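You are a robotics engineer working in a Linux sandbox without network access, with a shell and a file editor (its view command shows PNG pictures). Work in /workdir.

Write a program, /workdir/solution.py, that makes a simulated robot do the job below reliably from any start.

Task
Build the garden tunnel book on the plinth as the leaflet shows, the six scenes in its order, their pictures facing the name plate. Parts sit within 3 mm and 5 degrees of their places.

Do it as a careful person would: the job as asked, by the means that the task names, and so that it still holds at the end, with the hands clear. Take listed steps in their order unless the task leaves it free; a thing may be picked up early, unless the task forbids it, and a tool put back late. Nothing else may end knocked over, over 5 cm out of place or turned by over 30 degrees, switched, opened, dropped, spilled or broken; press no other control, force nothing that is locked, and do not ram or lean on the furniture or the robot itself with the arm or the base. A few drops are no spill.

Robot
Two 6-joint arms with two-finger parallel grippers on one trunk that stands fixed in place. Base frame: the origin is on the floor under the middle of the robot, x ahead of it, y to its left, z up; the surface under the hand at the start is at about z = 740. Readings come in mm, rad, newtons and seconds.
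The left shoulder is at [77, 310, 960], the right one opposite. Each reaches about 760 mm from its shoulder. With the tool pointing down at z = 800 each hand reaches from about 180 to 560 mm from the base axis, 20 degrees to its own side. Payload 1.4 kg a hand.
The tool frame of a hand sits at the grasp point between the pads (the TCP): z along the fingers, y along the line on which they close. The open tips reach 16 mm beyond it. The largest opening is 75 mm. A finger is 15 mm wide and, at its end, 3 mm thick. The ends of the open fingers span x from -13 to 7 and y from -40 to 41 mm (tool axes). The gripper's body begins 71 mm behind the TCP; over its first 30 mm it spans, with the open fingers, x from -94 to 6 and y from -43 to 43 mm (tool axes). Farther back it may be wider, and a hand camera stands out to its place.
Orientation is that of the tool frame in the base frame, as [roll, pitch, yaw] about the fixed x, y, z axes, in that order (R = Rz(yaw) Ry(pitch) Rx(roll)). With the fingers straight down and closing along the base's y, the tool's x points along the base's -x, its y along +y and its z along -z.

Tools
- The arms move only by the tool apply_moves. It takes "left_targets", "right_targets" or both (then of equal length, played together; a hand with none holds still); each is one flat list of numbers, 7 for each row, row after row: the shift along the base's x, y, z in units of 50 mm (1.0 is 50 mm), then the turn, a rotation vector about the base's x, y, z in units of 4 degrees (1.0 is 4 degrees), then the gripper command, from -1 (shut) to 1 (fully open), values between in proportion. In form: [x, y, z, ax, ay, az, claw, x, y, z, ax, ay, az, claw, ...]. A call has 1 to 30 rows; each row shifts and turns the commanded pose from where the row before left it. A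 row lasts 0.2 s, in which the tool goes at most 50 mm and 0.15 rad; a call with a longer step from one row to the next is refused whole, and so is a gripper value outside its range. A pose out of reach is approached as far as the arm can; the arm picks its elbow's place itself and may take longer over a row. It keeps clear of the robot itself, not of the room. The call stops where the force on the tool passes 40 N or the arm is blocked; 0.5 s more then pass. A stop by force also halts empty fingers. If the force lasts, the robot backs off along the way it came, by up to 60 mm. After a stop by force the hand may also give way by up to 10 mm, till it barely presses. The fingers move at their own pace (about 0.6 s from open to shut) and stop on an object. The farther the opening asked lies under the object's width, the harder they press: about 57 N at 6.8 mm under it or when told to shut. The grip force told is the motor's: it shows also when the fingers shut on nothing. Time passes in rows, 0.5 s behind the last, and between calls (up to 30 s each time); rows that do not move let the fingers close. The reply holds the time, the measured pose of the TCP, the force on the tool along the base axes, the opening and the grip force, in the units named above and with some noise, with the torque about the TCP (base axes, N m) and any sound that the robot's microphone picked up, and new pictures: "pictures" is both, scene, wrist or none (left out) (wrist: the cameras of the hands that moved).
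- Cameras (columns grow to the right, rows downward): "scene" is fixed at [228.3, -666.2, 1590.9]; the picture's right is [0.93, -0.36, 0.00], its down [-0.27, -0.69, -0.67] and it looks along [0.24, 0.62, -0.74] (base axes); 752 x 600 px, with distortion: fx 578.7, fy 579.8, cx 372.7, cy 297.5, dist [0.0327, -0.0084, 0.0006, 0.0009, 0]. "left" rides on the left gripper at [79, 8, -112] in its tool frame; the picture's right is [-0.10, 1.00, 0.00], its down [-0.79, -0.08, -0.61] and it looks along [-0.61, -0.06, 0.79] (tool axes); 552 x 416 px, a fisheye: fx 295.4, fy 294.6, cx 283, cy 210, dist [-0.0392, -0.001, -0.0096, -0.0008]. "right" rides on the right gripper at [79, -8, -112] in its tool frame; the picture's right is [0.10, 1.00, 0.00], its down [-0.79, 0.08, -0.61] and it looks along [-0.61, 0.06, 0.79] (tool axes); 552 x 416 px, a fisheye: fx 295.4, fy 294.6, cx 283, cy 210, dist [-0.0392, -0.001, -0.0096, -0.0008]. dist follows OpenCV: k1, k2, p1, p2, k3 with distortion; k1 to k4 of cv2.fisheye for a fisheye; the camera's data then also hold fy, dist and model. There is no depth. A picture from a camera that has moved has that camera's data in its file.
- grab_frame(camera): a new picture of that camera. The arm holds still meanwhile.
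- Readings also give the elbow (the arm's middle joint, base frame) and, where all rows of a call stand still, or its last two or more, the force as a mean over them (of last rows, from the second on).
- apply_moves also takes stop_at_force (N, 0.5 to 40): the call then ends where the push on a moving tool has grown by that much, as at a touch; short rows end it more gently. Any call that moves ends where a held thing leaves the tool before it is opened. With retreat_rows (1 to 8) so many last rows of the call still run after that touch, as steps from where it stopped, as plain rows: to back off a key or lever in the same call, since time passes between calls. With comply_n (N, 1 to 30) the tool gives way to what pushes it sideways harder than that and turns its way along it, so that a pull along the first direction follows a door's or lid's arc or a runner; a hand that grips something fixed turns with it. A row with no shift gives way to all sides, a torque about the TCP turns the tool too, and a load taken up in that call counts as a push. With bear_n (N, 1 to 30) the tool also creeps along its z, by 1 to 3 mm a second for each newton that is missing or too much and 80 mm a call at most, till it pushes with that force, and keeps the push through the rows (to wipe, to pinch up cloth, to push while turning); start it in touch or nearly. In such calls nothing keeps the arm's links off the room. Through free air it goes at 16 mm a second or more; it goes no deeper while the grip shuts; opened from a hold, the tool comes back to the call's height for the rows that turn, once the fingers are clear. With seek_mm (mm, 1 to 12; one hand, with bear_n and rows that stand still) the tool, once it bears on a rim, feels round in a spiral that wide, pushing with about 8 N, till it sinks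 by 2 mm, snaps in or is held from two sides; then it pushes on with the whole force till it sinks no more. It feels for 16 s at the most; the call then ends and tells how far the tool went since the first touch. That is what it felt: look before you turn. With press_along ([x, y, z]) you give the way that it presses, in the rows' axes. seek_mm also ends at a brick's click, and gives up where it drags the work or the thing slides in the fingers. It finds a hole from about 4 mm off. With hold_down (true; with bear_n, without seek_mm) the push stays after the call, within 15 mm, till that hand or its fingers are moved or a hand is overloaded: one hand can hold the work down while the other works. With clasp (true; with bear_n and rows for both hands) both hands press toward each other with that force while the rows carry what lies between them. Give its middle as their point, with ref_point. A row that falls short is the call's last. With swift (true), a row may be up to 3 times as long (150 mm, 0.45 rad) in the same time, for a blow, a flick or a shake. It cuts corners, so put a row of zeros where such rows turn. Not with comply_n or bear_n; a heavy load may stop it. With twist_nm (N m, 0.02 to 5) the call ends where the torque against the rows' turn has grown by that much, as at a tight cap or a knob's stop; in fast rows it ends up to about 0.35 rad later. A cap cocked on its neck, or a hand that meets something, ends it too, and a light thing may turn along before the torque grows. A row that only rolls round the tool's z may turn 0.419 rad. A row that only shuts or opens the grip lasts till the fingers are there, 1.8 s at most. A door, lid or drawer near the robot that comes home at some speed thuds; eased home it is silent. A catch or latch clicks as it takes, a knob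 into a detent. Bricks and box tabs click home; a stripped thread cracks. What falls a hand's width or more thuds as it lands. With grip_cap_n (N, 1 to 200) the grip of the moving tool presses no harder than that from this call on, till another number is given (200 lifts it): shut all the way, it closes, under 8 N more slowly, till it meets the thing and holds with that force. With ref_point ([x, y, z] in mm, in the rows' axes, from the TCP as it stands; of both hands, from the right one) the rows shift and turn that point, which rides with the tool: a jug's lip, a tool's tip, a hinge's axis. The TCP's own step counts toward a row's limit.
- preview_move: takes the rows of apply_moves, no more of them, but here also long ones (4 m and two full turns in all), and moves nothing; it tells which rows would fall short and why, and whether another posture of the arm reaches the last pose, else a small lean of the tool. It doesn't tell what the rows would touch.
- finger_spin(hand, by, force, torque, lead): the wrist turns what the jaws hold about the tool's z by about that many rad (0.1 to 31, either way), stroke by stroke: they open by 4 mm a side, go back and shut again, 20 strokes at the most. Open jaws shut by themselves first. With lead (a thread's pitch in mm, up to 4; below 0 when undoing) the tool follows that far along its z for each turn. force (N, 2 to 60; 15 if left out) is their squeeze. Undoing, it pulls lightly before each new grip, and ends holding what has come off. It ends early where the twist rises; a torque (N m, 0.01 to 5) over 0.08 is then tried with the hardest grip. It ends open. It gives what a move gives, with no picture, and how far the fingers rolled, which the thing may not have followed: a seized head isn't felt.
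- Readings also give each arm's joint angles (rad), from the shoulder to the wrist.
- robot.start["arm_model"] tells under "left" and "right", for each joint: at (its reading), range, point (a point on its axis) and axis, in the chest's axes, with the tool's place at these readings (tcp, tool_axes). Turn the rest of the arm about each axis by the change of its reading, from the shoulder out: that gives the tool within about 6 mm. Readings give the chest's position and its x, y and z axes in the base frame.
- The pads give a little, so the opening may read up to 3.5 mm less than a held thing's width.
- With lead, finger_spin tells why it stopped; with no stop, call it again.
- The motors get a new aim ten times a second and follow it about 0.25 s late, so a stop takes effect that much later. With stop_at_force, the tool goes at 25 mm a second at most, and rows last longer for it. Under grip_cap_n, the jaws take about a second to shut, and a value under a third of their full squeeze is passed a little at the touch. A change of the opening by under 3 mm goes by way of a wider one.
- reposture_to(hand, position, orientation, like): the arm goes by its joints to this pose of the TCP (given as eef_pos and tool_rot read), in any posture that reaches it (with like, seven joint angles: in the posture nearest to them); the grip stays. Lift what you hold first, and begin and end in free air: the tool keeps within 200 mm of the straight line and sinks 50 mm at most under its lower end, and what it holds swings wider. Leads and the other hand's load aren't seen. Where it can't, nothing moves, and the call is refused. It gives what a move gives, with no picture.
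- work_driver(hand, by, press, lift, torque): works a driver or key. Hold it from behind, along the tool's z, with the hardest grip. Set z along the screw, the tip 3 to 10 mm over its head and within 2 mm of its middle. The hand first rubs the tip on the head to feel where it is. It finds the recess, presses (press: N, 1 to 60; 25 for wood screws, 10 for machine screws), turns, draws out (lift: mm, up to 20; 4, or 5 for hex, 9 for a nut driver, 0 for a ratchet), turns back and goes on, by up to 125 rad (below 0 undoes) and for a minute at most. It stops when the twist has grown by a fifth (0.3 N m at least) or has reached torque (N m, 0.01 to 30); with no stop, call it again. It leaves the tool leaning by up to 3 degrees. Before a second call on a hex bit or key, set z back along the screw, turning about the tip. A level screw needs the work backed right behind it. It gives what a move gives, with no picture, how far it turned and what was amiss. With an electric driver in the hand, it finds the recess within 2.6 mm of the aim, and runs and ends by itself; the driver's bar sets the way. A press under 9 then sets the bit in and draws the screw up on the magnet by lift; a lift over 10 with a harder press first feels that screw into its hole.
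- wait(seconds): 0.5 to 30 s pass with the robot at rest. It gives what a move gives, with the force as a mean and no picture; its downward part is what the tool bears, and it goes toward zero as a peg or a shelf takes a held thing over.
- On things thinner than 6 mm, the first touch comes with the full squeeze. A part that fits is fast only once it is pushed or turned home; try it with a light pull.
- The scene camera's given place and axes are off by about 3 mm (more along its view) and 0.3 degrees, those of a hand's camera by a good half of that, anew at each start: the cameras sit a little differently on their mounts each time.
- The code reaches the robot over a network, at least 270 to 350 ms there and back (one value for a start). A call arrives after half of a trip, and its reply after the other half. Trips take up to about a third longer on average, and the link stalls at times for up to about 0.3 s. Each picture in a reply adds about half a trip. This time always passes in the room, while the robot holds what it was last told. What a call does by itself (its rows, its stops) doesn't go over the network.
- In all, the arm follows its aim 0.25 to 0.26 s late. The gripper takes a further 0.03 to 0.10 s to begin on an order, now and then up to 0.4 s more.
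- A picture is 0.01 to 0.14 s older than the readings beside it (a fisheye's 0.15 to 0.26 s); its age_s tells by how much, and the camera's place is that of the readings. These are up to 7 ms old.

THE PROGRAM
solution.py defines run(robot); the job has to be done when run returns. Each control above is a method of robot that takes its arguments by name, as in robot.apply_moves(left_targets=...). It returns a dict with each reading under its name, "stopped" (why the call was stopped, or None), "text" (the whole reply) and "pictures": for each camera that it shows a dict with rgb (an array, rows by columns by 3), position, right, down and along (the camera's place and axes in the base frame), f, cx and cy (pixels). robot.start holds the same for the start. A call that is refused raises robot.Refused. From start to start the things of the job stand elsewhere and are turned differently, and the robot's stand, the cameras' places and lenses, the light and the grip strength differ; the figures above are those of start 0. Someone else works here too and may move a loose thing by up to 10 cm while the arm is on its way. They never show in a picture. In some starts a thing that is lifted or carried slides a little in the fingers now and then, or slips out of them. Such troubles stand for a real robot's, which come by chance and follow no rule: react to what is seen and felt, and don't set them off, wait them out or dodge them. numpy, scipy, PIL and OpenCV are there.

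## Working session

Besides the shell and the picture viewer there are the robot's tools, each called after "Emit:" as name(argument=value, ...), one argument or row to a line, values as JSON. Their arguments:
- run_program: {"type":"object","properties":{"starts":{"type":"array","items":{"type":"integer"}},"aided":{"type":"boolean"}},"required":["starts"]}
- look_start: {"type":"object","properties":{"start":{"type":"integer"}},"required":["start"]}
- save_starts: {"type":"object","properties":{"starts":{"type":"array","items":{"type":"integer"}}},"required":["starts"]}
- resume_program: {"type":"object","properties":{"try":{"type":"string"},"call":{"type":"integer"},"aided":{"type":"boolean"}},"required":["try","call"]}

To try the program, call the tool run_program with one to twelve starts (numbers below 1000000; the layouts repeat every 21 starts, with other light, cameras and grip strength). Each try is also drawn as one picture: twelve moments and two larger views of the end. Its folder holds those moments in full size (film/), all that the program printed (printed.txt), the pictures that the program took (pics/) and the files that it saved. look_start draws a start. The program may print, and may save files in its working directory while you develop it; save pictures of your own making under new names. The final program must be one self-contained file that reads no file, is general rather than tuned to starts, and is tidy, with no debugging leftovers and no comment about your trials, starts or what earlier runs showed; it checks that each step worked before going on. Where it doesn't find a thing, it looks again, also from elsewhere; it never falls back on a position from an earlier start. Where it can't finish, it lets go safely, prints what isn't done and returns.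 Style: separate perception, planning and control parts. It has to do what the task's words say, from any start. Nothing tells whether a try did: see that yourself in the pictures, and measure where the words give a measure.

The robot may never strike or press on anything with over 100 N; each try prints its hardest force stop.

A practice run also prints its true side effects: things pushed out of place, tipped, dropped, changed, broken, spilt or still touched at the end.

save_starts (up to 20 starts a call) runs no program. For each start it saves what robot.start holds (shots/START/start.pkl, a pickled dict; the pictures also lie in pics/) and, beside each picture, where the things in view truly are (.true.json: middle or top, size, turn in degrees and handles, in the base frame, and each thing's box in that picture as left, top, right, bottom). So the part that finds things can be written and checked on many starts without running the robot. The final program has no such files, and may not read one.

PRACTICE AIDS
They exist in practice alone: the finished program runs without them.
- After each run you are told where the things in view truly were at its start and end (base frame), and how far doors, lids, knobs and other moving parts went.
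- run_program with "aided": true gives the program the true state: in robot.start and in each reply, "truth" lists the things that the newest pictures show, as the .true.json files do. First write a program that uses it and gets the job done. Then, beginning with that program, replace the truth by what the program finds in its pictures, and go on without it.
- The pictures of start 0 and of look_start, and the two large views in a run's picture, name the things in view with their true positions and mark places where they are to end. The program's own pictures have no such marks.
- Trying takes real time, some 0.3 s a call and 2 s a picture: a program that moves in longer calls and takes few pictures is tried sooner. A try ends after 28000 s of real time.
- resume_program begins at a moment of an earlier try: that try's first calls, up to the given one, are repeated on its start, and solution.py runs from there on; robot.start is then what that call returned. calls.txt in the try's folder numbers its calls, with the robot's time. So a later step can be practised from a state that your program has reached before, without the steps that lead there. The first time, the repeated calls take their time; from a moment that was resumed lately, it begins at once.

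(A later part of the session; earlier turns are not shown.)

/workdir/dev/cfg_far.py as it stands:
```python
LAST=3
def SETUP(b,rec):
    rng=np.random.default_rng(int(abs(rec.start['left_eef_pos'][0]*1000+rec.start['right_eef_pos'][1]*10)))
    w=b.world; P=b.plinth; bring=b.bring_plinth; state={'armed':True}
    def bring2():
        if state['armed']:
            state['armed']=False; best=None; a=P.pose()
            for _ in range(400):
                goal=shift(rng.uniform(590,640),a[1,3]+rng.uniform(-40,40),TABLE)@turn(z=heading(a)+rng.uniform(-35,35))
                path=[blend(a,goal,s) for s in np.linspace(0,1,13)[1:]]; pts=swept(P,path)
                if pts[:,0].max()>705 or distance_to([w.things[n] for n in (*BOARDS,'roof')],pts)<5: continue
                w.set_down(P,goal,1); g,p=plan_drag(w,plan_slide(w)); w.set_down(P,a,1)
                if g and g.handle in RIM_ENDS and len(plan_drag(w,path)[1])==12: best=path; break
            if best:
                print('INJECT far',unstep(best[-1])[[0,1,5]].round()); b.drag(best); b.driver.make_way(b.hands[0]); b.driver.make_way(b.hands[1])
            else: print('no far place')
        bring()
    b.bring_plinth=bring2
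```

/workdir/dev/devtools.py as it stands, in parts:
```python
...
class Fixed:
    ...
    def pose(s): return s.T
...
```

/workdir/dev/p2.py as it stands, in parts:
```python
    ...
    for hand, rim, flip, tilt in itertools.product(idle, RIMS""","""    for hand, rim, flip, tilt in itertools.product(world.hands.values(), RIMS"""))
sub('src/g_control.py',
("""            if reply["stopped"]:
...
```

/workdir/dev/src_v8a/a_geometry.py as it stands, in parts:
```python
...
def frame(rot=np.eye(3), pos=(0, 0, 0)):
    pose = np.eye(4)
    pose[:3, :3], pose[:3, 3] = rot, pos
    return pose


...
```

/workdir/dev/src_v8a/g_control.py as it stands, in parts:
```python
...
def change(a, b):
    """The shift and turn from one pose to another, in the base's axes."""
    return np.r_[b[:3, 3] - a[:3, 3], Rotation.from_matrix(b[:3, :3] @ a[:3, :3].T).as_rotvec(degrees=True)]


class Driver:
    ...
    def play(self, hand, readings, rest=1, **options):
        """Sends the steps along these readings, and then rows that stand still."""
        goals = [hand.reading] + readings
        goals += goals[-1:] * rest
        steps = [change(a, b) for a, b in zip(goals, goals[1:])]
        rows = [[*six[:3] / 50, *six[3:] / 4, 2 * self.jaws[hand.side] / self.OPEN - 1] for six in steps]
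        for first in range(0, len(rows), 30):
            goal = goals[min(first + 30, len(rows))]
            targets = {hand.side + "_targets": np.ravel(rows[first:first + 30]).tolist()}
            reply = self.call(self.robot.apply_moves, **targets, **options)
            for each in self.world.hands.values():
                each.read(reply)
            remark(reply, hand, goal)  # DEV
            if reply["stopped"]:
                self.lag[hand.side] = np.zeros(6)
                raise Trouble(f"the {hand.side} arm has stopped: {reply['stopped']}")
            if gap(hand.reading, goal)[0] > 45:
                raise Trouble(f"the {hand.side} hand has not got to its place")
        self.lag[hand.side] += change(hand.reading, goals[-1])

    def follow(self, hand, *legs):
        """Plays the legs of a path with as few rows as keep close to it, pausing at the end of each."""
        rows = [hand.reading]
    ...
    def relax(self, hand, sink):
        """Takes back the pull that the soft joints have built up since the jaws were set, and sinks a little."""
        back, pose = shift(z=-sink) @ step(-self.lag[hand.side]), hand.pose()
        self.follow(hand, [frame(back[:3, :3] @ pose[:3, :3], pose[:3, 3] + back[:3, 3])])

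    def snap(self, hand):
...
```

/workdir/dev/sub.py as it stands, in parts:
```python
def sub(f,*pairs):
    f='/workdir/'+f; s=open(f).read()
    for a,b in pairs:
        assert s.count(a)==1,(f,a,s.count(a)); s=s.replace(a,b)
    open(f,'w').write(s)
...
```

```bash
cd /workdir && cat src/a_geometry.py src/b_models.py; cp -r src dev/src_v8a; ls -d runs/* 2>/dev/null | tail -15; ls
```

```text
"""Builds the garden tunnel book: two walls, six scenes, the roof and the crest.

Perception keeps one estimate of all parts and of both arms' errors, and corrects it by
fitting the parts' edges to each picture. Planning picks grips that the arms can reach.
Control moves the hands by that estimate. Lengths are in mm, angles in degrees, joints in rad.
"""
import dataclasses
import functools
import itertools

import cv2
import numpy as np
from scipy.spatial import ConvexHull
from scipy.spatial.transform import Rotation

SIDES = ("left", "right")
TABLE = 740.0


# ---------------------------------------------------------------- geometry

def frame(rot=np.eye(3), pos=(0, 0, 0)):
    pose = np.eye(4)
    pose[:3, :3], pose[:3, 3] = rot, pos
    return pose


def shift(x=0.0, y=0.0, z=0.0):
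    return frame(pos=(x, y, z))


def step(six):
    """The pose of a shift and a rotation vector."""
    return frame(cv2.Rodrigues(np.radians(np.asarray(six[3:], float)))[0], six[:3])


def unstep(pose):
    return np.r_[pose[:3, 3], Rotation.from_matrix(pose[:3, :3]).as_rotvec(degrees=True)]


def turn(x=0.0, y=0.0, z=0.0):
    return step((0, 0, 0, x, y, z))


def inv(pose):
    return frame(pose[:3, :3].T, -pose[:3, :3].T @ pose[:3, 3])


def apply(pose, points):
    return np.asarray(points, float) @ pose[:3, :3].T + pose[:3, 3]


def skew(v):
    return np.array([[0, -v[2], v[1]], [v[2], 0, -v[0]], [-v[1], v[0], 0]])


def adjoint(pose):
    """Turns a small motion given in a pose's own axes into one of the base frame."""
    rot = pose[:3, :3]
    return np.block([[rot, np.radians(skew(pose[:3, 3]) @ rot)], [np.zeros((3, 3)), rot]])


def gap(a, b):
    """Distance and angle between two poses."""
    six = unstep(inv(a) @ b)
    return np.linalg.norm(six[:3]), np.linalg.norm(six[3:])


def blend(a, b, share):
    six = unstep(inv(a) @ b)
    return a @ step(six * share)


def heading(pose):
    return np.degrees(np.arctan2(pose[1, 0], pose[0, 0]))


def level(pose):
    """The pose on the table that lies under this one."""
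    return shift(*pose[:2, 3], TABLE) @ turn(z=heading(pose))


DOWN = turn(y=180)


class Arm:
    """Kinematics of one arm as its motors read it."""
    WRIST = (-45, 0, -166)
    SHOULDER, UPPER, FORE, LINK, BEND = 20.0, 264.0, 252.2, 74.1, 0.2402
    STRAIGHT = 0.91   # cosine of the elbow's angle; an arm that is straighter does not come to rest
    MOVING = [0, 1, 3, 4, 5, 6]

    def __init__(self, model, chest):
        self.at, self.range, points, axes = (
            np.array(model[key], float)[self.MOVING] for key in ("at", "range", "point", "axis"))
        self.points = points + chest
        self.axes = axes / np.linalg.norm(axes, axis=1, keepdims=True)
        self.base = self.points[0]
        self.tool = frame(Rotation.from_matrix(np.transpose(model["tool_axes"])).as_matrix(),
                          np.add(model["tcp"], chest))

    def chain(self, joints):
        """The tool's pose, and a point and the direction of each joint's axis."""
        pose, points, axes = np.eye(4), [], []
        for point, axis, angle in zip(self.points, self.axes, joints - self.at):
            points.append(apply(pose, point))
            axes.append(pose[:3, :3] @ axis)
            rot = cv2.Rodrigues(axis * angle)[0]
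            pose = pose @ frame(rot, point - rot @ point)
        return pose @ self.tool, np.array(points), np.array(axes)

    def solve(self, pose):
        """Joint angles for a pose of the tool, and how far they stay from their limits."""
        hand = self.axes[0, 2]
        wrist = apply(pose, self.WRIST) - self.base
        swing = np.arctan2(wrist[1], wrist[0])
        out = np.array([np.cos(swing), np.sin(swing), 0])
        across = np.array([-out[1], out[0], 0])
        along = pose[:3, 2]
        lean = np.arcsin(np.clip(along @ across, -1, 1))
        pitch = np.arctan2(along @ out, along[2]) % (2 * np.pi)
        far = wrist @ out - self.SHOULDER - self.LINK * np.sin(pitch)
        high = wrist[2] + self.base[2] - self.points[1, 2] - self.LINK * np.cos(pitch)
        span = (far ** 2 + high ** 2 - self.UPPER ** 2 - self.FORE ** 2) / (2 * self.UPPER * self.FORE)
        elbow = np.arccos(np.clip(span, -1, 1))
        lift = np.arctan2(far, high) - np.arctan2(self.FORE * np.sin(elbow),
                                                  self.UPPER + self.FORE * np.cos(elbow))
        unrolled = skew(across) @ along
        roll = np.arctan2(skew(unrolled) @ pose[:3, 0] @ along, unrolled @ pose[:3, 0])
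        bend = elbow + self.BEND
        joints = np.array([hand * swing, lift, bend, pitch - lift - bend, np.pi / 2 - hand * lean, hand * roll])
        room = min((joints - self.range[:, 0]).min(), (self.range[:, 1] - joints).min(), 2 * (self.STRAIGHT - span))
        return joints, room

    def room(self, *poses):
        return min(self.solve(pose)[1] for pose in poses)

    def loads(self, joints):
        """How hard the hand's weight bears on the shoulder, the elbow and the wrist, in shares."""
        tool, points, axes = self.chain(joints)
        return np.cross(axes[1:4], apply(tool, (-45, 0, -110)) - points[1:4])[:, 2] / (-400, -250, -100)


# ---------------------------------------------------------------- the kit: shapes made of convex pieces

COLOURS = dict(   # of faces that look up, in a light in which the table has its colour
    table=(135, 160, 135), board=(100, 105, 98), rim=(186, 172, 112), holder=(178, 145, 90),
    wood=(102, 77, 51), brass=(250, 222, 86), slot=(25, 14, 7), wall=(235, 242, 205),
    groove=(80, 74, 54), roof=(85, 132, 85), ridge=(4, 12, 3), gold=(290, 236, 86),
    blue=(180, 248, 264), yellow=(248, 210, 62), green=(136, 204, 110), purple=(164, 130, 194),
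    pink=(304, 184, 202), cream=(340, 336, 262), fence=(300, 340, 260), card=(148, 146, 112),
    gripper=(30, 30, 26))
WALLS = ("first wall", "second wall")
SCENES = ("blue", "yellow", "green", "purple", "pink", "cream")   # from the back to the name plate
BOARDS = {   # where each board's holders are, and what stands in them
    "wall board": {"first wall": (-50, 0), "second wall": (-105.3, 0),
                   "green": (70, -66), "yellow": (70, -22), "pink": (70, 22), "blue": (70, 66)},
    "roof board": {"purple": (-72.3, -43.5), "cream": (-72.3, 22.5), "crest": (58.2, 65.8)}}
BOARD_TOP, HOLDER_FLOOR = 6.7, 8.7


def corners(*spans):
    return list(itertools.product(*spans))


def both(half, middle=0):
    return middle - half, middle + half


def box(colour, xs, ys, zs):
    return colour, corners(xs, ys, zs)


def sheet(colour, outline, half):
    return colour, [(x, y, z) for x, z in outline for y in both(half)]


def plinth_pieces():
    """The name plate is on the side of -y."""
    return [box("wood", both(79.75), both(63.65), (1.65, 12)), box("wood", both(74), both(60), (12, 26)),
            box("brass", both(30), (-60.5, -60), (14.5, 24.5)),
            *(box("slot", both(4, x), both(40), (25, 26.02)) for x in both(53))]


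def wall_pieces():
    """A plate with a foot below, a tab on top and flared grooves on the side of +x."""
    grooves = (np.arange(6) - 2.5) * 16
    lows = [(-50, -48)] + [(y + 1.6, y + 4) for y in grooves]
    highs = [(y - 1.6, y - 4) for y in grooves] + [(50, 48)]
    return [box("wall", both(4), both(50), (14, 90)),
            ("wall", corners(both(4), both(20), (90, 96)) + corners(both(2.1), both(17.6), (100,))),
            ("wall", corners(both(4), both(39.5), (3, 14)) + corners(both(2), both(38), (0,))),
            *(("wall", corners((4, 11), (low[0], high[0]), (14, 81.4)) + corners((4, 11), (low[1], high[1]), (86,)))
              for low, high in zip(lows, highs)),
            *(box("groove", (4, 10.95), both(1.6, y), (14, 77.4)) for y in grooves)]


def roof_pieces():
    """A plate with six windows, two slots for the tabs and a slotted ridge."""
    plates = [(both(40.2), both(15))]
    for s in (-1, 1):
        plates += [(both(40.2), (s * 46.9, s * 54)), ((s * 40.2, s * 48.4), both(54)), ((s * 57.4, s * 66), both(54))]
        for t in (-1, 1):
            plates += [((s * 48.4, s * 57.4), (t * 20.6, t * 54)), ((s * 12.4, s * 15.5), (t * 15, t * 46.9))]
    return [box("roof", both(31.8), both(12), (6, 22)), box("ridge", both(15.3), both(2.35), (21, 22.02)),
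            *(box("roof", xs, ys, (0, 6)) for xs, ys in plates)]


def board_pieces(name):
    pieces = [box("board", both(130), both(95), (BOARD_TOP - 0.3, BOARD_TOP)),
              box("rim", both(130), both(95), (0, BOARD_TOP - 0.3))]
    for part, (x, y) in BOARDS[name].items():
        long, wide, top = (9.7, 46, 23) if part in WALLS else (54.7, 7.6, 17.3) if part in SCENES else (21.8, 8.1, 19)
        pieces.append(box("holder", both(long, x), both(wide, y), (BOARD_TOP, top)))
    return pieces


def scene_pieces(colour):
    """A frame with its cut-outs; the picture is on the side of -y."""
    sill = dict(blue=73.6, yellow=32, green=21, purple=16.5, pink=11, cream=10)[colour]
    outlines = [[(-45.5, 0), (-48, 2.5), (-48, sill), (48, sill), (48, 2.5), (45.5, 0)]]
    if colour != "blue":
        outlines += [corners(xs, zs) for xs, zs in
                     (((-48, -37), (sill, 73.6)), ((37, 48), (sill, 73.6)), (both(37), (67, 73.6)))]
    borders = dict(
        purple=[[(-22, 16.5), (-27, 23)], [(-27, 23), (-20, 31), (-27, 41)],
                [(-27, 41), (-18.5, 49), (-24, 58.5)], [(-24, 58.5), (-13, 67)]],
        pink=[[(23, 11), (28, 18)], [(28, 18), (21, 27), (29, 37)],
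              [(29, 37), (22, 47), (28, 57)], [(28, 57), (17, 67)]],
        cream=[[(s * x, z) for x, z in edge] for s in (-1, 1)
               for edge in ([(36.9, 44), (29, 60)], [(29, 60), (12, 67)])])
    outlines += [edge + [(37 * np.sign(x), z) for x, z in (edge[0], edge[-1])] for edge in borders.get(colour, [])]
    if colour == "yellow":
        outlines.append([(-20, 32), (-20, 42), (-6, 56), (8, 42), (8, 32)])
    pickets = [[(x - 2.5, 21), (x - 2.5, 30.5), (x, 33), (x + 2.5, 30.5), (x + 2.5, 21)] for x in range(-33, 34, 11)]
    return ([sheet(colour, outline, 1.1) for outline in outlines]
            + [sheet("fence", outline, 1.1) for outline in pickets if colour == "green"])


def crest_pieces():
    head = [(s * x, z) for s in (-1, 1) for x, z in ((14.7, 17.5), (23.4, 26.5), (17.3, 41.3))] + [(0, 47)]
    return [("gold", corners(both(14.7), both(2), (2, 17.5)) + corners(both(13), both(1.3), (0,))),
            sheet("gold", head, 2)]


def finger_pieces(sign):
    """One finger from its tip upward; its pad lies in the plane y = 0."""
    cuts = [(15, 5.75, -6.5, 0.1, 0.1, 2.8), (-12.8, 6.7, -28.4, 0.45, 0.45, 7.0),
            (-51, 7.0, -66, 2.8, 4.1, 22.5), (-66, 7.0, -96, 3.7, 4.1, 24.5)]
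    rings = [[(front, sign * a, z), (back, sign * b, z), *corners((front, back), (sign * thick,), (z,))]
             for z, front, back, a, b, thick in cuts]
    return [("gripper", low + high) for low, high in zip(rings, rings[1:])]


def palm_pieces():
    return [box("gripper", (-96, 7), both(46), (-101, -57))]


def kit():
    """The shape of each thing on the table, by name."""
    shapes = {"plinth": Shape(plinth_pieces()), "roof": Shape(roof_pieces()), "crest": Shape(crest_pieces())}
    shapes.update({name: Shape(board_pieces(name)) for name in BOARDS})
    shapes.update({name: Shape(wall_pieces()) for name in WALLS})
    shapes.update({name: Shape(scene_pieces(name), back="card") for name in SCENES})
    return shapes
runs/039_start169
runs/039_start170
runs/039_start171
runs/039_start172
runs/040_start171
runs/041_start102
runs/041_start108
runs/041_start116
runs/041_start129
runs/041_start86
runs/041_start87
runs/041_start90
runs/041_start95
runs/041_start96
runs/041_start98
dev
pics
runs
shots
solution.py
src
start0
```

```bash
cd /workdir && for s in 102 108 116 87; do echo "=== $s"; cat runs/041_start$s/printed.txt | cut -c1-220 | head -20; grep -n -A60 "INJECT\|^drag" runs/041_start$s/notes.txt | grep -v "second guess" | grep "drag\|shut\|stopp\|body\|short" | cut -c1-260 | head -40; done
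```

```text
=== 102
[1/13] INJECT far [618. -76.  -3.]
24:drag right flip 180 tilt -5 12 [618.07 -75.54 740.    -0.    -0.    -3.07]
34-   shut 16.60 [-0.2   0.23  1.02 -0.   -0.06  0.06]
36-   drag 127.84 12.37 [ 1.56  1.77  7.09  0.47 -0.47  0.05] 16.60
38-   drag 15.70 2.32 [15.81  0.47  6.12  1.21 -2.18 -2.27] 16.60
40-   drag 2.36 0.51 [17.16 -0.86  5.69  1.19 -2.39 -2.78] 16.60
43-   dragged [612.69 -70.55 740.01   0.     0.01  -1.97] 31.87
44:drag right flip 0 tilt 30 12 [324.58   0.   740.01  -0.     0.01 -48.59]
52-   shut 16.60 [-0.23  0.42  0.6  -0.39 -0.26  0.16]
54-   drag 297.38 46.40 [-0.13  1.49  7.68  0.17 -0.39  0.26] 16.60
56-   REPLY r t 121.30 F [  2.2   0.5 -11.2] miss [10.4 -6.4 -1.1 -1.5 -0.3  2.9] op 16.60 ["right hand out of reach, approached as far as the arm can: row 5 (row 5: the arm would meet the robot's body; short by 4.0 mm and 0.017 rad)"] None
57-   drag 12.47 3.00 [-10.55   7.92   8.75   1.69  -0.12  -2.63] 16.60
58-   REPLY r t 122.40 F [  2.1   0.2 -10.5] miss [10.1 -7.   0.1 -0.1 -0.4  3. ] op 16.60 ["right hand out of reach, approached as far as the arm can: row 1 (row 1: the arm would meet the robot's body; short by 6.0 mm and 0.035 rad)"] None
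59-   drag 12.47 3.00 [-20.66  14.88   8.63   1.8    0.29  -5.62] 16.60
60-   REPLY r t 123.40 F [  2.7   0.  -11.2] miss [10.1 -6.9  0.1 -0.2 -0.4  2.9] op 16.60 ["right hand out of reach, approached as far as the arm can: row 1 (row 1: the arm would meet the robot's body; short by 7.0 mm and 0.035 rad)"] None
65-   dragged [355.02 -10.24 739.98  -0.    -0.   -40.33] 6.11
=== 108
[1/13] INJECT far [610. -17. 121.]
[1/57] the left arm has stopped: stopped in row 2 (left hand): the held thing left the tool; the commanded 
24:drag right flip 180 tilt 35 12 [609.79 -16.54 740.     0.     0.   120.52]
32-   shut 16.70 [ 0.7  -0.82  0.31  0.04 -0.02  0.11]
34-   drag 65.68 25.50 [ 0.87 -0.28  9.41  0.01 -0.12 -0.29] 16.70
36-   drag 32.68 4.32 [22.3  12.5  10.72  2.17 -5.22  3.97] 16.70
38-   drag 9.22 0.05 [28.22 18.15 11.03  3.12 -7.15  3.89] 16.70
42-   dragged [605.88 -21.47 739.96  -0.     0.01 119.63] -29.89
43:drag right flip 180 tilt 35 12 [324.59   0.   739.96  -0.     0.01 131.43]
51-   shut 16.70 [-0.06  0.65  0.42 -0.03  0.08  0.22]
53-   drag 281.99 11.40 [ 0.43  1.65  9.05  0.39 -0.32 -0.39] 16.70
54-   REPLY r t 88.70 F [ 4.1  1.9 -8.5] miss [20.3 -6.1  0.9 -0.8  0.2 -2.1] op 16.70 ["right hand out of reach, approached as far as the arm can: row 28 (row 28: the arm would meet the robot's body; short by 6.0 mm and 0.0 rad)"] None
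55-   drag 21.54 2.16 [-19.9    7.78   8.11   1.19  -0.54   1.67] 16.70
56-   REPLY r t 89.70 F [ 5.2  1.1 -8.8] miss [20.3 -6.8 -0.1 -0.   0.  -2.2] op 16.70 ["right hand out of reach, approached as far as the arm can: row 1 (row 1: the arm would meet the robot's body; short by 11.0 mm and 0.017 rad)"] None
57-   drag 21.48 2.17 [-40.24  14.58   8.23   1.2   -0.56   3.83] 16.70
58-   REPLY r t 90.80 F [ 4.5  1.9 -9. ] miss [20.2 -6.9 -0.1 -0.   0.  -2.2] op 16.70 ["right hand out of reach, approached as far as the arm can: row 1 (row 1: the arm would meet the robot's body; short by 12.0 mm and 0.017 rad)"] None
63-   dragged [381.8  -17.28 740.     0.     0.01 125.02] -10.41
64:drag left flip 0 tilt 0 12 [324.59   0.   740.     0.     0.01 131.43]
72-   shut 16.70 [ 1.99 -0.13 -0.62  0.13 -0.08  0.07]
74-   drag 58.88 6.41 [ 0.78  0.24  8.51 -0.19 -0.23  0.11] 16.70
75-   drag 8.72 1.45 [-5.93  4.56  4.1   1.06  1.22  1.61] 16.40
76-   REPLY l t 121.70 F [-0.5  0.9 -0.1] miss [-1.4  2.   0.9  0.7  0.3  0.5] op 0.00 ['stopped in row 2 (left hand): the held thing left the tool; the commanded pose is now the measured one'] stopped in row 2 (left hand): the held thing left the tool; the co
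77-!! the left arm has stopped: stopped in row 2 (left hand): the held thing left the tool; the commanded pose is now the measured one
=== 116
[1/13] INJECT far [608.  44.  64.]
[1/26] the left hand has not got to its place
[1/27] the left arm has stopped: stopped in row 5 (left hand): the held thing left the tool; the commanded 
[1/30] the plinth has been moved
20:drag left flip 180 tilt 30 12 [608.46  43.54 740.     0.    -0.    63.93]
28-   shut 16.50 [-0.65  0.02 -1.19  0.26 -0.46 -0.17]
30-   drag 100.07 15.07 [ 0.92 -0.1   8.6  -0.18 -0.38  0.46] 16.50
32-   drag 35.00 3.60 [ 26.14 -12.01  10.71  -2.35  -6.44  -2.95] 16.50
33-   REPLY l t 86.50 F [-10.4   3.4   5.7] miss [-13.3   8.2   2.4   0.2   0.6   2. ] op 16.50 ['left hand out of reach, approached as far as the arm can: row 2 (row 2: the arm is stretched; short by 4.0 mm and 0.0 rad)'] None
34-   drag 18.20 2.01 [ 39.44 -20.25   8.32  -2.52  -7.07  -4.92] 16.50
35-   REPLY l t 87.60 F [-9.   3.1  2. ] miss [-15.5   9.8  -3.7   0.3   0.6   2.1] op 16.50 ['left hand out of reach, approached as far as the arm can: row 1 (row 1: the arm is stretched; short by 8.0 mm and 0.017 rad)'] None
38:drag left flip 180 tilt 10 12 [312.59  24.   739.83   0.06   0.01 132.49]
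39-   REPLY l t 93.10 F [-0.6  0.2 -0.3] miss [-16.2   5.8 -14.7   0.5   5.1   2.3] op 0.00 ['stopped in row 5 (left hand): the held thing left the tool; the commanded pose is now the measured one'] stopped in row 5 (left hand): the held thing left the tool; t
40-!! the left arm has stopped: stopped in row 5 (left hand): the held thing left the tool; the commanded pose is now the measured one
41:drag left flip 180 tilt 10 12 [312.59  24.   739.83   0.06   0.01 132.49]
45:drag left flip 180 tilt 20 12 [312.59  24.   739.93   0.01  -0.01 132.49]
53-   shut 16.50 [ 0.31  0.58  0.56  0.19 -0.14  0.28]
55-   drag 230.54 62.85 [ 0.19 -0.35  8.28 -0.14 -0.07 -0.1 ] 16.50
57-   REPLY l t 122.70 F [ 1.8  0.5 -8.7] miss [14.3 14.8  5.4  1.2  0.8 -9.5] op 16.50 ["left hand out of reach, approached as far as the arm can: row 4 (row 4: the arm would meet the robot's body; short by 3.0 mm and 0.017 rad)"] None
58-   drag 9.12 9.55 [-14.13 -15.11   2.83  -1.35  -0.87   9.41] 16.50
59-   REPLY l t 123.80 F [ 2.3 -0.1 -9.1] miss [13.6 14.9 -0.1 -0.  -0.2 -9.6] op 16.50 ["left hand out of reach, approached as far as the arm can: row 1 (row 1: the arm would meet the robot's body; short by 5.0 mm and 0.035 rad)"] None
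60-   drag 9.06 9.55 [-27.68 -29.99   2.92  -1.32  -0.63  18.97] 16.50
61-   REPLY l t 124.90 F [ 1.8 -0.8 -8.9] miss [13.6 14.9  0.  -0.  -0.2 -9.6] op 16.50 ["left hand out of reach, approached as far as the arm can: row 1 (row 1: the arm would meet the robot's body; short by 5.0 mm and 0.035 rad)"] None
64-   dragged [336.31  54.64 739.99   0.01   0.01  97.04] -41.38
65:drag left flip 180 tilt 0 12 [312.59  24.   739.99   0.01   0.01 132.49]
75-   shut 16.50 [-1.05 -0.31 -0.18  0.09 -0.06 -0.04]
77-   drag 38.56 35.35 [ 0.26  0.    8.99 -0.02  0.11  0.  ] 16.50
79-   drag 12.18 2.63 [-3.09 -7.5   9.42 -1.89  1.44  2.63] 16.50
81-   drag 0.83 0.46 [-4.06 -7.46  8.31 -1.75  1.67  2.17] 16.50
84-   dragged [315.33  24.22 740.01   0.01   0.01 132.71] -0.10
=== 87
[1/13] INJECT far [612. -53.  83.]
[1/26] the left hand has not got to its place
[1/27] the left arm has stopped: stopped in row 13 (left hand): the held thing left the tool; the commanded
[1/30] the plinth is not where it was
[1/79] cannot find: plinth
[1/127] cannot find: plinth
[1/175] cannot find: plinth
[1/175] NOT DONE ['first wall', 'second wall', 'blue', 'yellow', 'green', 'purple', 'pink', 'cream', 'roof',
22:drag left flip 180 tilt 40 12 [612.35 -53.09 740.    -0.    -0.    83.4 ]
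30-   shut 16.60 [-0.24  0.23  0.51  0.15 -0.69  0.01]
32-   drag 70.89 11.00 [ 1.95 -0.    9.05  0.24 -0.6  -0.26] 16.60
34-   drag 31.10 1.93 [26.69 -8.89 10.67 -2.08 -6.82  1.67] 16.60
36-   drag 16.72 1.20 [ 37.49 -16.66  31.17  -5.36  -9.67   2.85] 16.60
37-   REPLY l t 61.30 F [-1.9  0.  -4.4] miss [-2.   9.1 14.4  0.1 -2.8 -0.5] op 16.60 ['left hand out of reach, approached as far as the arm can: row 1 (row 1: the arm is stretched; short by 7.0 mm and 0.0 rad)'] None
40:drag right flip 180 tilt 20 12 [324.69   0.   739.89   0.07  -0.   131.43]
41-   REPLY l t 67.60 F [-4.4  1.1 -0.6] miss [ 218.5 -110.1  -63.5    9.3  -17.5   -8.4] op 0.00 ['stopped in row 13 (left hand): the held thing left the tool; the commanded pose is now the measured one'] stopped in row 13 (left hand): the held thing left the
42-!! the left arm has stopped: stopped in row 13 (left hand): the held thing left the tool; the commanded pose is now the measured one
43:drag right flip 180 tilt 20 12 [324.69   0.   739.89   0.07  -0.   131.43]
```

```bash
cd /workdir && cat dev/devtools.py dev/e4.py; cat src/d_world.py | sed -n 1,140p
```

```text
import pickle, time, sys
np.set_printoptions(precision=2,suppress=True,linewidth=200)
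def tpose(t,dz):
    return shift(*t['centre'])@turn(z=t['yaw'])@shift(z=-dz)
NAMES={'plinth':'weighted plinth','wall board':'board for walls and scenes','roof board':'board for roof and scenes','roof':'pergola roof','crest':'gold crest','blue':'blue sky scene','yellow':'yellow cottage scene','green':'green fence scene','purple':'purple vine scene','pink':'pink blossom scene','cream':'cream arch scene'}
def truth_world(start,truth=None):
    w=World(start); T={t['name']:t for t in truth or start['truth']}
    for n in ('plinth',*BOARDS): w.things[n].put(None,shift(*T[NAMES[n]]['centre'][:2],TABLE)@turn(z=T[NAMES[n]]['yaw']),(.5,.5,.1,.05,.05,.5))
    w.things['roof'].put(None,tpose(T[NAMES['roof']],11),(2,2,3,5,5,1))
    return w
def draw(pic,outl,s=3,crop=False):
    im=cv2.resize(np.clip(pic.rgb[...,::-1],0,255).astype(np.uint8),None,fx=s,fy=s,interpolation=cv2.INTER_CUBIC); A=[]
    for o in outl:
        P=o.pixels+o.normals*o.expected[:,None]; A.append(P)
        for p,h in zip(P,o.hits): cv2.circle(im,(int((p[0]+.5)*s*8-4),int((p[1]+.5)*s*8-4)),7,(0,255,0) if h else (0,0,255),-1,cv2.LINE_AA,3)
    if crop and A:
        A=np.concatenate(A); a=np.maximum((A.min(0)-12)*s,0).astype(int); b=((A.max(0)+12)*s).astype(int); im=im[a[1]:b[1],a[0]:b[0]]
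    return im
def rectify(pic,cam,T,xs,zs,res=8,plane='xz',off=0):
    u,v=np.meshgrid(np.arange(xs[0],xs[1],1/res),np.arange(zs[1],zs[0],-1/res)); o=0*u+off
    P=np.stack({'xz':[u,o,v],'xy':[u,v,o],'yz':[o,u,v]}[plane],-1); uv=pic.project(apply(inv(cam)@T,P)).astype(np.float32)
    im=cv2.remap(np.clip(pic.rgb[...,::-1],0,255).astype(np.uint8),uv[...,0],uv[...,1],cv2.INTER_CUBIC)
    for x in range(int(np.ceil(xs[0]/10))*10,int(xs[1])+1,10):
        X=int((x-xs[0])*res); cv2.putText(im,str(x),(X-10,12),0,.4,(0,255,255),1)
        for z in range(int(np.ceil(zs[0]/10))*10,int(zs[1])+1,10):
            Z=int((zs[1]-z)*res); cv2.circle(im,(X,Z),1,(0,255,255),-1); cv2.putText(im,str(z),(0,Z+4),0,.4,(0,255,255),1)
    return im
def render(w,pic,cam):
    h,ww=pic.rgb.shape[:2]; uv=np.stack(np.meshgrid(np.arange(ww),np.arange(h)),-1).reshape(-1,2); S=w.solids()
    return np.concatenate([cast(S,cam,pic.rays(uv[i:i+20000]))[1] for i in range(0,len(uv),20000)]).reshape(h,ww,3)[...,::-1].astype(np.uint8)
class Rec:
    """robot wrapper that logs all calls"""
    def __init__(s,robot,n=0): s.r=robot; s.start=robot.start; s.Refused=robot.Refused; s.log=[('start',robot.start)]; s.last=robot.start; s.tag=''; s.n=n; s.truth=robot.start.get('truth'); s.t0=time.time()
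    def __getattr__(s,k):
        def f(**kw):
            r=getattr(s.r,k)(**kw); s.n+=1
            if 'left_opening' in r: s.last=r
            s.log.append((s.tag,dict(s.last,pictures=r.get('pictures'),truth=r.get('truth'),call=k,kw=kw,n=s.n)))
            return r
        return f
    def save(s): pickle.dump(s.log,open('log.pkl','wb')); print('calls',s.n,'robot time',s.last['time_s'],'real',round(time.time()-s.t0))
def state(d,H):
    r=d.reply; s=H.side
    return 'pos %s F %s T %s op %s gf %s stop %s %s'%(H.pose()[:3,3],r[s+'_ft_force'],r[s+'_wrist_torque'],r[s+'_opening'],r[s+'_gripper_force'],r['stopped'],[l for l in r['text'].split('\n') if ':' not in l or 'sound' in l.lower() or 'reach' in l])
def scores(o): return ' '.join('%s %d/%d'%(SHORT.get(b.name,b.name[:4]),v.share.sum(),100*v.score) for b,v in o.items())
def lookpose(target,yaw,pitch,dist,roll=0,el=25):
    R=turn(z=yaw)@turn(y=-pitch)@turn(x=roll)@DOWN
    ray=apply(R,[-np.sin(np.radians(el)),0,np.cos(np.radians(el))])
    return frame(R[:3,:3],np.array(target)-dist*ray-apply(R,[79,0,-112]))
def room(H,T): return H.arm.solve(H.reading_for(T))[1]
def checkpoint(name,rec,w,d):
    pickle.dump(dict(n=rec.n,state=w.state,spread=w.spread,jaws=d.jaws,things={k:(getattr(b.parent,'name',getattr(b.parent,'side',None)),b.anchor,b.pivot) for k,b in w.things.items()},start=rec.start0 if 'start0' in rec.__dict__ else rec.start),open(name+'.ck','wb')); print('checkpoint',name,'call',rec.n)
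def restore(path,robot):
    c=pickle.load(open(path,'rb')); w=truth_world(c['start']); rec=Rec(robot,c['n']); rec.start0=c['start']; d=Driver(rec,w); d.take(robot.start); d.jaws=c['jaws']
    w.state,w.spread=c['state'],c['spread']
    for k,(p,a,pv) in c['things'].items(): w.things[k].pivot=pv; w.things[k].parent=w.things.get(p) or w.hands.get(p); w.things[k].anchor=a
    return rec,w,d
def hold(w,H,b,doubt=(1,.5,1,.5,1,.5)):
    b.put(H,inv(H.pose())@b.pose(),doubt)
def replay(run,skip=(),upto=None):
    L=pickle.load(open(run+'/log.pkl','rb')); w=truth_world(L[0][1]); V=[]
    for i,(tag,r) in enumerate(L[:upto]):
        if 'left_opening' in r: last=r
        for h in SIDES:
            if h in (r.get('pictures') or {}):
                for H in w.hands.values(): H.read(last)
                H=w.hands[h]; pic=Picture(r['pictures'][h]); o=w.observe(H,pic,w.placed())
                V.append(dict(i=i,tag=tag,side=h,pic=pic,cam=H.camera.pose(),tool=H.pose(),op=H.opening,mask=w.mask(H,pic),poses={b.name:b.pose() for b in w.placed()},sc={b.name:(len(v.index),v.score) for b,v in o.items()}))
    return w,V
import inspect
def defaults(fn): return {k:float(v.default) for k,v in inspect.signature(fn).parameters.items() if v.default is not inspect._empty}
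class Fixed:
    def __init__(s,shape,T,name=''): s.shape,s.T,s.name=shape,T,name
    def pose(s): return s.T
def refine(fn,names,free,w,V,par=None,iters=4,sd=(.5,.5,.5,.4,.4,.4),arg=lambda n:(),limit=(2.5,1.6,1,.7,.6,.6),prior=.03):
    par=dict(defaults(fn),**(par or {})); shapes={n:b.shape for n,b in w.things.items()}; X={}
    for it in range(iters):
        H=np.eye(len(free))*prior; g=np.zeros(len(free)); sc=[]; dP={}; out=[]
        for n in names:
            sh=shapes[n]=Shape(fn(*arg(n),**par)); tg=np.array(sh.tags)
            def pts(p):
                Vx=[np.array(v,float) for _,v in fn(*arg(n),**p)]
                return np.array([Vx[ip][a]*(1-t)+Vx[ip][b]*t for ip,a,b,t in sh.tags])
            p0=pts(par); dP[n]=np.stack([(pts(dict(par,**{k:par[k]+.01}))-p0)/.01 for k in free],-1)
        for iv,v in enumerate(V):
            solids=[(shapes.get(n) or v['shapes'][n],T) for n,T in v['poses'].items()]
            for n in names:
                if n not in v['poses'] or np.linalg.norm(v['poses'][n][:3,3]-v['cam'][:3,3])>380: continue
                x=X.get((iv,n),np.zeros(6)); M=shift(*shapes[n].middle)
                b=Fixed(shapes[n],v['poses'][n]@M@step(x)@inv(M),n); S=[(sh,b.T if T is v['poses'][n] else T) for sh,T in solids]
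                o=Outline(b,v['pic'],v['cam'],S,v['mask'])
                if len(o.index)<20: continue
                o.search(v['cam'],np.eye(6)*100,limit[it]); dx=np.zeros(6); Pi=np.diag(1/np.square(sd))
                for k in range(4):
                    A,p=o.match(dx); dx=np.linalg.solve(A+Pi,p-Pi@x)
                X[iv,n]=x+dx; sc.append((o.score,len(o.index))); out.append((v,o))
                if o.score<.25: continue
                r=o.found-o.slopes@dx; wt=o.good*o.share/(1+(r/o.width)**2)**2/(2*o.width)**2
                Jd=np.einsum('nc,nck->nk',o.slopes[:,:3],dP[n][o.index]); Jc=o.slopes; Hc=np.linalg.inv((Jc.T*wt)@Jc+Pi); C=(Jc.T*wt)@Jd
                H+=(Jd.T*wt)@Jd-C.T@Hc@C; g+=(Jd.T*wt)@r
        d=np.linalg.solve(H,g)
        for k,x in zip(free,d): par[k]+=x
        sc=np.array(sc)
    print(fn.__name__,'score %.3f'%(sc[:,0]@sc[:,1]/sc[:,1].sum()),', '.join('%s=%.2f(%.2f)'%(k,par[k],s) for k,s in zip(free,np.sqrt(np.diag(np.linalg.inv(H))))))
    return par,out
def showfit(out,path,n=6,cols=3,s=4):
    from mont import mont
    out=sorted(out,key=lambda x:-x[1].share.sum())[:2*n:2]
    mont([draw(v['pic'],[o],s,True) for v,o in out],path,cols,1)
def view_outlines(v,shapes,names,limit=.6):
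    pic=Picture(v['data']); S=[(shapes[n],T) for n,T in v['poses'].items()]+[(shapes['grip'+k[-1]],T) for k,T in v['grip'].items()]; out=[]
    for n in names:
        o=Outline(Fixed(shapes[n],v['poses'][n],n),pic,v['cam'],S,v['mask'])
        if len(o.index)>8: o.search(v['cam'],np.eye(6)*100,limit); o.match(np.zeros(6)); out.append(o)
    return pic,out
def all_shapes(): return dict(kit(),grip0=Shape(palm_pieces()),grip1=Shape(finger_pieces(-1)),grip2=Shape(finger_pieces(1)))
def shot(k):
    import json,glob
    st=pickle.load(open('/workdir/shots/%d/start.pkl'%k,'rb')); T={}
    for f in glob.glob('/workdir/shots/%d/pics/*.true.json'%k): T.update({t['name']:t for t in json.load(open(f))['things']})
    return st,T

VERBOSE=True; NOTES=sys.stdout; _print=print
def note(*a):
    if VERBOSE: _print(*[('%.2f'%x if isinstance(x,(float,np.floating)) else x) for x in a],file=NOTES,flush=True)

SHORT={'first wall':'W1','second wall':'W2','wall board':'BL','roof board':'BR','left finger':'f','right finger':'f'}
def remark(reply,hand,goal):
    odd=[l for l in reply['text'].split('\n') if not l.startswith(('left_','right_','time_s','chest','head pan','stops so far','left joints','right joints'))]
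    f=np.array(reply[hand.side+'_ft_force']); e=change(goal,hand.reading)
    if odd or reply['stopped'] or np.abs(f).max()>7 or np.abs(e[:3]).max()>7: note('   REPLY',hand.side[0],'t',reply['time_s'],'F',f,'miss',e.round(1),'op',hand.opening,odd,reply['stopped'])
def dump(b,rec,k):
    w=b.world; nm=lambda x:getattr(x,'name',getattr(x,'side',None))
    pickle.dump(dict(k=k,n=rec.n,state=w.state,spread=w.spread,jaws=b.driver.jaws,start=b.start,things={k:(nm(t.parent),t.anchor,t.pivot) for k,t in w.things.items()}),open('%02d.ck'%k,'wb'))
def load(path,rec):
    c=pickle.load(open(path,'rb')); now=rec.start; rec.start=c['start']; rec.n=c['n']; b=Builder(rec); w=b.world
    for H in b.hands: H.read(now)
    b.driver.jaws=c['jaws']; w.state,w.spread=c['state'],c['spread']
    for k,(p,a,pv) in c['things'].items(): t=w.things[k]; t.pivot=pv; t.parent=w.things.get(p) or w.hands.get(p); t.anchor=a; t.lost=a is None
    return b,c['k']
def record_views(rec):
    VV={}
    def snapshot(w,H): return dict(cam=H.camera.pose(),tool=H.pose(),poses={b.name:b.pose() for b in w.placed()},held={b.name:b.parent.side for b in w.placed() if hasattr(b.parent,'side')},parents={b.name:getattr(b.parent,'name',None) for b in w.placed()},
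        grip={'%s%d'%(h.side,k):b.pose() for h in w.hands.values() for k,b in enumerate([h]+h.fingers)},errors=w.state[H.rows].copy(),foot=w.state[H.foot.rows].copy(),joints=H.joints.copy())
    def hook(name):
        old=getattr(World,name)
        def f(w,H,pic,*a):
            i=len(rec.log)-1
            if i not in VV: VV[i]=dict(i=i,n=rec.n,tag=rec.tag,side=H.side,before=snapshot(w,H),mask=np.packbits(w.mask(H,pic)))
            r=old(w,H,pic,*a); VV[i].update(snapshot(w,H)); return r
        setattr(World,name,f)
    for n in ('survey','track','discover'): hook(n)
    return VV
RESUME=None; LAST=99; SETUP=None
def run(robot):
    global NOTES,print
    NOTES=open('notes.txt','w'); k=0
    def print(*a): note('!!',*a); _print('[%d/%d]'%(k,rec.n),' '.join(map(str,a))[:100])
    rec=Rec(robot); VV=record_views(rec)
    b,first=load(RESUME,rec) if RESUME else (Builder(rec),0)
    if SETUP: SETUP(b,rec)
    try:
        try:
            for k,task in list(enumerate(b.steps()))[first:LAST]:
                note('== step',k,'call',rec.n,'t',rec.last['time_s'],'real',round(time.time()-rec.t0),'cpu',round(time.process_time())); dump(b,rec,k); rec.tag=k
                b.attempt(task)
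        except Trouble: print('NOT DONE',b.undone())
        if LAST==99: b.withdraw()
    finally:
        pickle.dump(rec.log,open('log.pkl','wb')); pickle.dump(list(VV.values()),open('views.pkl','wb'))
        for t in b.world.placed(): note(t.name,unstep(t.pose()))


# ---------------------------------------------------------------- perception: the estimate

class Body:
    """A rigid thing whose pose is estimated relative to what carries it."""

    def __init__(self, world, name, shape=None):
        self.world, self.name, self.shape = world, name, shape
        self.rows = world.add_rows(np.zeros(6))
        self.parent = self.anchor = self.pivot = None
        self.lost = True

    def put(self, parent, local, doubt, pivot=np.eye(4)):
        """Starts the body's estimate anew; the doubt is about the axes of its pivot."""
        self.parent, self.anchor, self.pivot, self.lost = parent, local @ pivot, inv(pivot), False
        self.world.reset(self.rows, doubt)

    def forget(self):
        """Marks the body as missing; its pose stays the one that it had last."""
        self.put(None, self.pose(), np.zeros(6))
        self.lost = True

    def local(self):
        return self.anchor @ step(self.world.state[self.rows]) @ self.pivot

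    def pose(self):
        return self.parent.pose() @ self.local() if self.parent else self.local()

    def root(self):
        """The thing that carries this one and stands on the table or is held."""
        return self.parent.root() if isinstance(self.parent, Body) else self

    def found(self):
        return not self.root().lost

    def outer(self):
        return apply(self.pose(), self.shape.vertices)

    def motions(self):
        """How each number of the estimate moves the body."""
        if not self.parent:
            motions, carrier = np.zeros((6, len(self.world.state))), np.eye(4)
        else:
            motions, carrier = self.parent.motions(), self.parent.pose()
        motions[:, self.rows] += adjoint(carrier @ self.anchor @ shift(*self.world.state[self.rows][:3]))
        return motions


class Finger(Body):
    """The only kind of body whose edges count where the gripper covers the picture."""


class Hand:
    """A tool's true pose: its reading, corrected for the errors of the arm's foot, joints and links.
    The joints' errors turn the tool everywhere, but hardly shift it in the middle of its work."""
    OFFSET, SAG, STRETCH = [1, 1, 1.3, 3, 2.5, 2.5], [0.7] * 3, [1.0] * 3
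    PLAY = np.array([0.08, 0.08, 0.08, 0.12, 0.12, 0.15])

    def __init__(self, world, side, start):
        self.world, self.side = world, side
        self.arm = Arm(start["arm_model"][side], np.array(start["chest position"]))
        middle = shift(500, 0.75 * self.arm.base[1], 800)
        joints = self.arm.solve(middle @ DOWN)[0]
        _, points, axes = self.arm.chain(joints)
        self.usual_loads = self.arm.loads(joints)
        self.usual_shifts = np.radians(np.cross(axes, middle[:3, 3] - points)).T
        self.foot = Body(world, side + " foot")
        self.foot.put(None, middle, (3, 3, 3, 0.6, 0.6, 0.6))
        self.rows = world.add_rows(np.r_[self.OFFSET, self.PLAY, self.SAG, self.STRETCH])
        self.shape = Shape(palm_pieces())
        self.fingers = [Finger(world, side + " finger", Shape(finger_pieces(sign))) for sign in (-1, 1)]
        self.reading = self.joints = self.opening = self.known = None
        self.read(start)
        self.camera = Body(world, side + " camera")
        mount = inv(self.reading) @ Picture(start["pictures"][side]).pose
        self.camera.put(self, mount, (1.5, 1.5, 1.5, 0.2, 0.2, 0.2))

    def read(self, reply):
        joints = np.array(reply[self.side + "_joint angles"])[Arm.MOVING]
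        if self.joints is not None:
            self.world.fade(self.rows[6:12], np.exp(-np.sqrt(np.abs(joints - self.joints).max() / 0.5)), self.PLAY)
        rot = Rotation.from_euler("xyz", reply[self.side + "_tool_rot"]).as_matrix()
        self.joints, self.reading, self.known = joints, frame(rot, reply[self.side + "_eef_pos"]), None
        self.opening = reply[self.side + "_opening"]
        for finger, sign in zip(self.fingers, (-1, 1)):
            finger.put(self, shift(y=sign * self.opening / 2), (0.2, 0.4, 0.2, 0.1, 0.1, 0.1))

    def correct(self, reading, joints):
        """The true pose for a reading, and how the arm's errors move it."""
        errors = self.world.state[self.rows]
        loads = self.arm.loads(joints) - self.usual_loads
        angles = errors[:6] + errors[6:12] + np.r_[0, loads * errors[12:15], 0, 0]
        bent, points, axes = self.arm.chain(joints + np.radians(angles))
        links = np.diff(points[1:5], axis=0)
        links /= np.linalg.norm(links, axis=1, keepdims=True)
        moved = errors[15:] @ links - self.usual_shifts @ errors[:6]
        turns = np.r_[np.radians(np.cross(points + moved, axes)).T, axes.T]
        motions = np.c_[turns, turns, turns[:, 1:4] * loads, np.r_[links.T, np.zeros((3, 3))]]
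        motions[:3, :6] -= self.usual_shifts
        foot = self.foot.pose() @ inv(self.foot.anchor)
        return foot @ shift(*moved) @ bent @ inv(self.arm.chain(joints)[0]) @ reading, adjoint(foot) @ motions

    def current(self):
        if self.known is None or self.known[0] is not self.world.state:
            self.known = self.world.state, self.correct(self.reading, self.joints)
        return self.known[1]

    def pose(self):
        return self.current()[0]

    def motions(self):
        motions = self.foot.motions()
        motions[:, self.rows] = self.current()[1]
        return motions

    def reading_for(self, pose):
        """The reading at which the tool truly has this pose."""
        reading = pose
        for _ in range(3):
            reading = reading @ inv(self.correct(reading, self.arm.solve(reading)[0])[0]) @ pose
        return reading


class World:
    """A Kalman filter over the arms' errors and all things' poses."""
    MISFIT = np.array([0.15, 0.15, 0.15, 0.15, 0.15, 0.15])
    LIMITS = (14, 10, 7, 5, 3.3, 2.2, 1.4, 0.9, 0.6)

    def __init__(self, start):
        self.state, self.spread = np.zeros(0), np.zeros((0, 0))
        self.hands = {side: Hand(self, side, start) for side in SIDES}
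        self.things = {name: Body(self, name, shape) for name, shape in kit().items()}
        for holders in BOARDS.values():
            for name in holders:
                self.stand(self.things[name])

    def stand(self, part, lean=0):
        """Starts anew on a part that stands in its holder, where a thin one can lean either way."""
        board, holder = self.holder(part)
```

```bash
cd /workdir && cat > dev/ed13.py <<'EOF'
from sub import *
sub('src/a_geometry.py',("import dataclasses\n","import contextlib\nimport dataclasses\n"))
sub('src/g_control.py',
("""        self.lag[hand.side] += change(hand.reading, goals[-1])
""","""        self.lag[hand.side] += change(hand.reading, goals[-1])
        if "out of reach" in reply["text"]:   # what the hand has fallen short by is then no pull
            self.lag[hand.side] = np.zeros(6)
"""),
("""        self.follow(hand, [frame(back[:3, :3] @ pose[:3, :3], pose[:3, 3] + back[:3, 3])])
""","""        with contextlib.suppress(Trouble):   # the hand is not meant to get there
            self.follow(hand, [frame(back[:3, :3] @ pose[:3, :3], pose[:3, 3] + back[:3, 3])])
"""))
EOF
python dev/ed13.py && python dev/build.py dev/devtools.py dev/e4.py dev/cfg_far.py && grep -n "suppress" -B4 -A3 solution.py | head -30
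```

```text
1500-
1501-    def relax(self, hand, sink):
1502-        """Takes back the pull that the soft joints have built up since the jaws were set, and sinks a little."""
1503-        back, pose = shift(z=-sink) @ step(-self.lag[hand.side]), hand.pose()
1504:        with contextlib.suppress(Trouble):   # the hand is not meant to get there
1505-            self.follow(hand, [frame(back[:3, :3] @ pose[:3, :3], pose[:3, 3] + back[:3, 3])])
1506-
1507-    def snap(self, hand):
--
1895-    builder.withdraw()
1896-
1897-
1898-import pickle, time, sys
1899:np.set_printoptions(precision=2,suppress=True,linewidth=200)
1900-def tpose(t,dz):
1901-    return shift(*t['centre'])@turn(z=t['yaw'])@shift(z=-dz)
1902-NAMES={'plinth':'weighted plinth','wall board':'board for walls and scenes','roof board':'board for roof and scenes','roof':'pergola roof','crest':'gold crest','blue':'blue sky scene','yellow':'yellow cottage scene','green':'green fence scene','purple':'purple vine scene','pink':'pink blossom scene','cream':'cream arch scene'}
```

```bash
cd /workdir && cat > dev/ed14.py <<'EOF'
from sub import *
sub('src/g_control.py',
("""        self.lag[hand.side] += change(hand.reading, goals[-1])
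        if "out of reach" in reply["text"]:   # what the hand has fallen short by is then no pull
            self.lag[hand.side] = np.zeros(6)
""","""            if goal is goals[-1]:
                self.lag[hand.side] += change(hand.reading, goal)
"""))
sub('src/g_control.py',
("""            if goal is goals[-1]:
                self.lag[hand.side] += change(hand.reading, goal)
""","""            short = "out of reach" in reply["text"]   # what a hand falls short by is no pull on it
        self.lag[hand.side] = np.zeros(6) if short else self.lag[hand.side] + change(hand.reading, goals[-1])
"""),
("""        for first in range(0, len(rows), 30):
""","""        short = False
        for first in range(0, len(rows), 30):
"""))
EOF
python dev/ed14.py && sed -n 26,52p src/g_control.py && python dev/build.py dev/devtools.py dev/e4.py dev/cfg_far.py
```

```text
        except self.robot.Refused as refusal:
            raise Trouble(f"the robot has refused: {refusal}") from None

    def play(self, hand, readings, rest=1, **options):
        """Sends the steps along these readings, and then rows that stand still."""
        goals = [hand.reading] + readings
        goals += goals[-1:] * rest
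        steps = [change(a, b) for a, b in zip(goals, goals[1:])]
        rows = [[*six[:3] / 50, *six[3:] / 4, 2 * self.jaws[hand.side] / self.OPEN - 1] for six in steps]
        short = False
        for first in range(0, len(rows), 30):
            goal = goals[min(first + 30, len(rows))]
            targets = {hand.side + "_targets": np.ravel(rows[first:first + 30]).tolist()}
            reply = self.call(self.robot.apply_moves, **targets, **options)
            for each in self.world.hands.values():
                each.read(reply)
            remark(reply, hand, goal)  # DEV
            if reply["stopped"]:
                self.lag[hand.side] = np.zeros(6)
                raise Trouble(f"the {hand.side} arm has stopped: {reply['stopped']}")
            if gap(hand.reading, goal)[0] > 45:
                raise Trouble(f"the {hand.side} hand has not got to its place")
            short = "out of reach" in reply["text"]   # what a hand falls short by is no pull on it
        self.lag[hand.side] = np.zeros(6) if short else self.lag[hand.side] + change(hand.reading, goals[-1])

    def follow(self, hand, *legs):
        """Plays the legs of a path with as few rows as keep close to it, pausing at the end of each."""
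```

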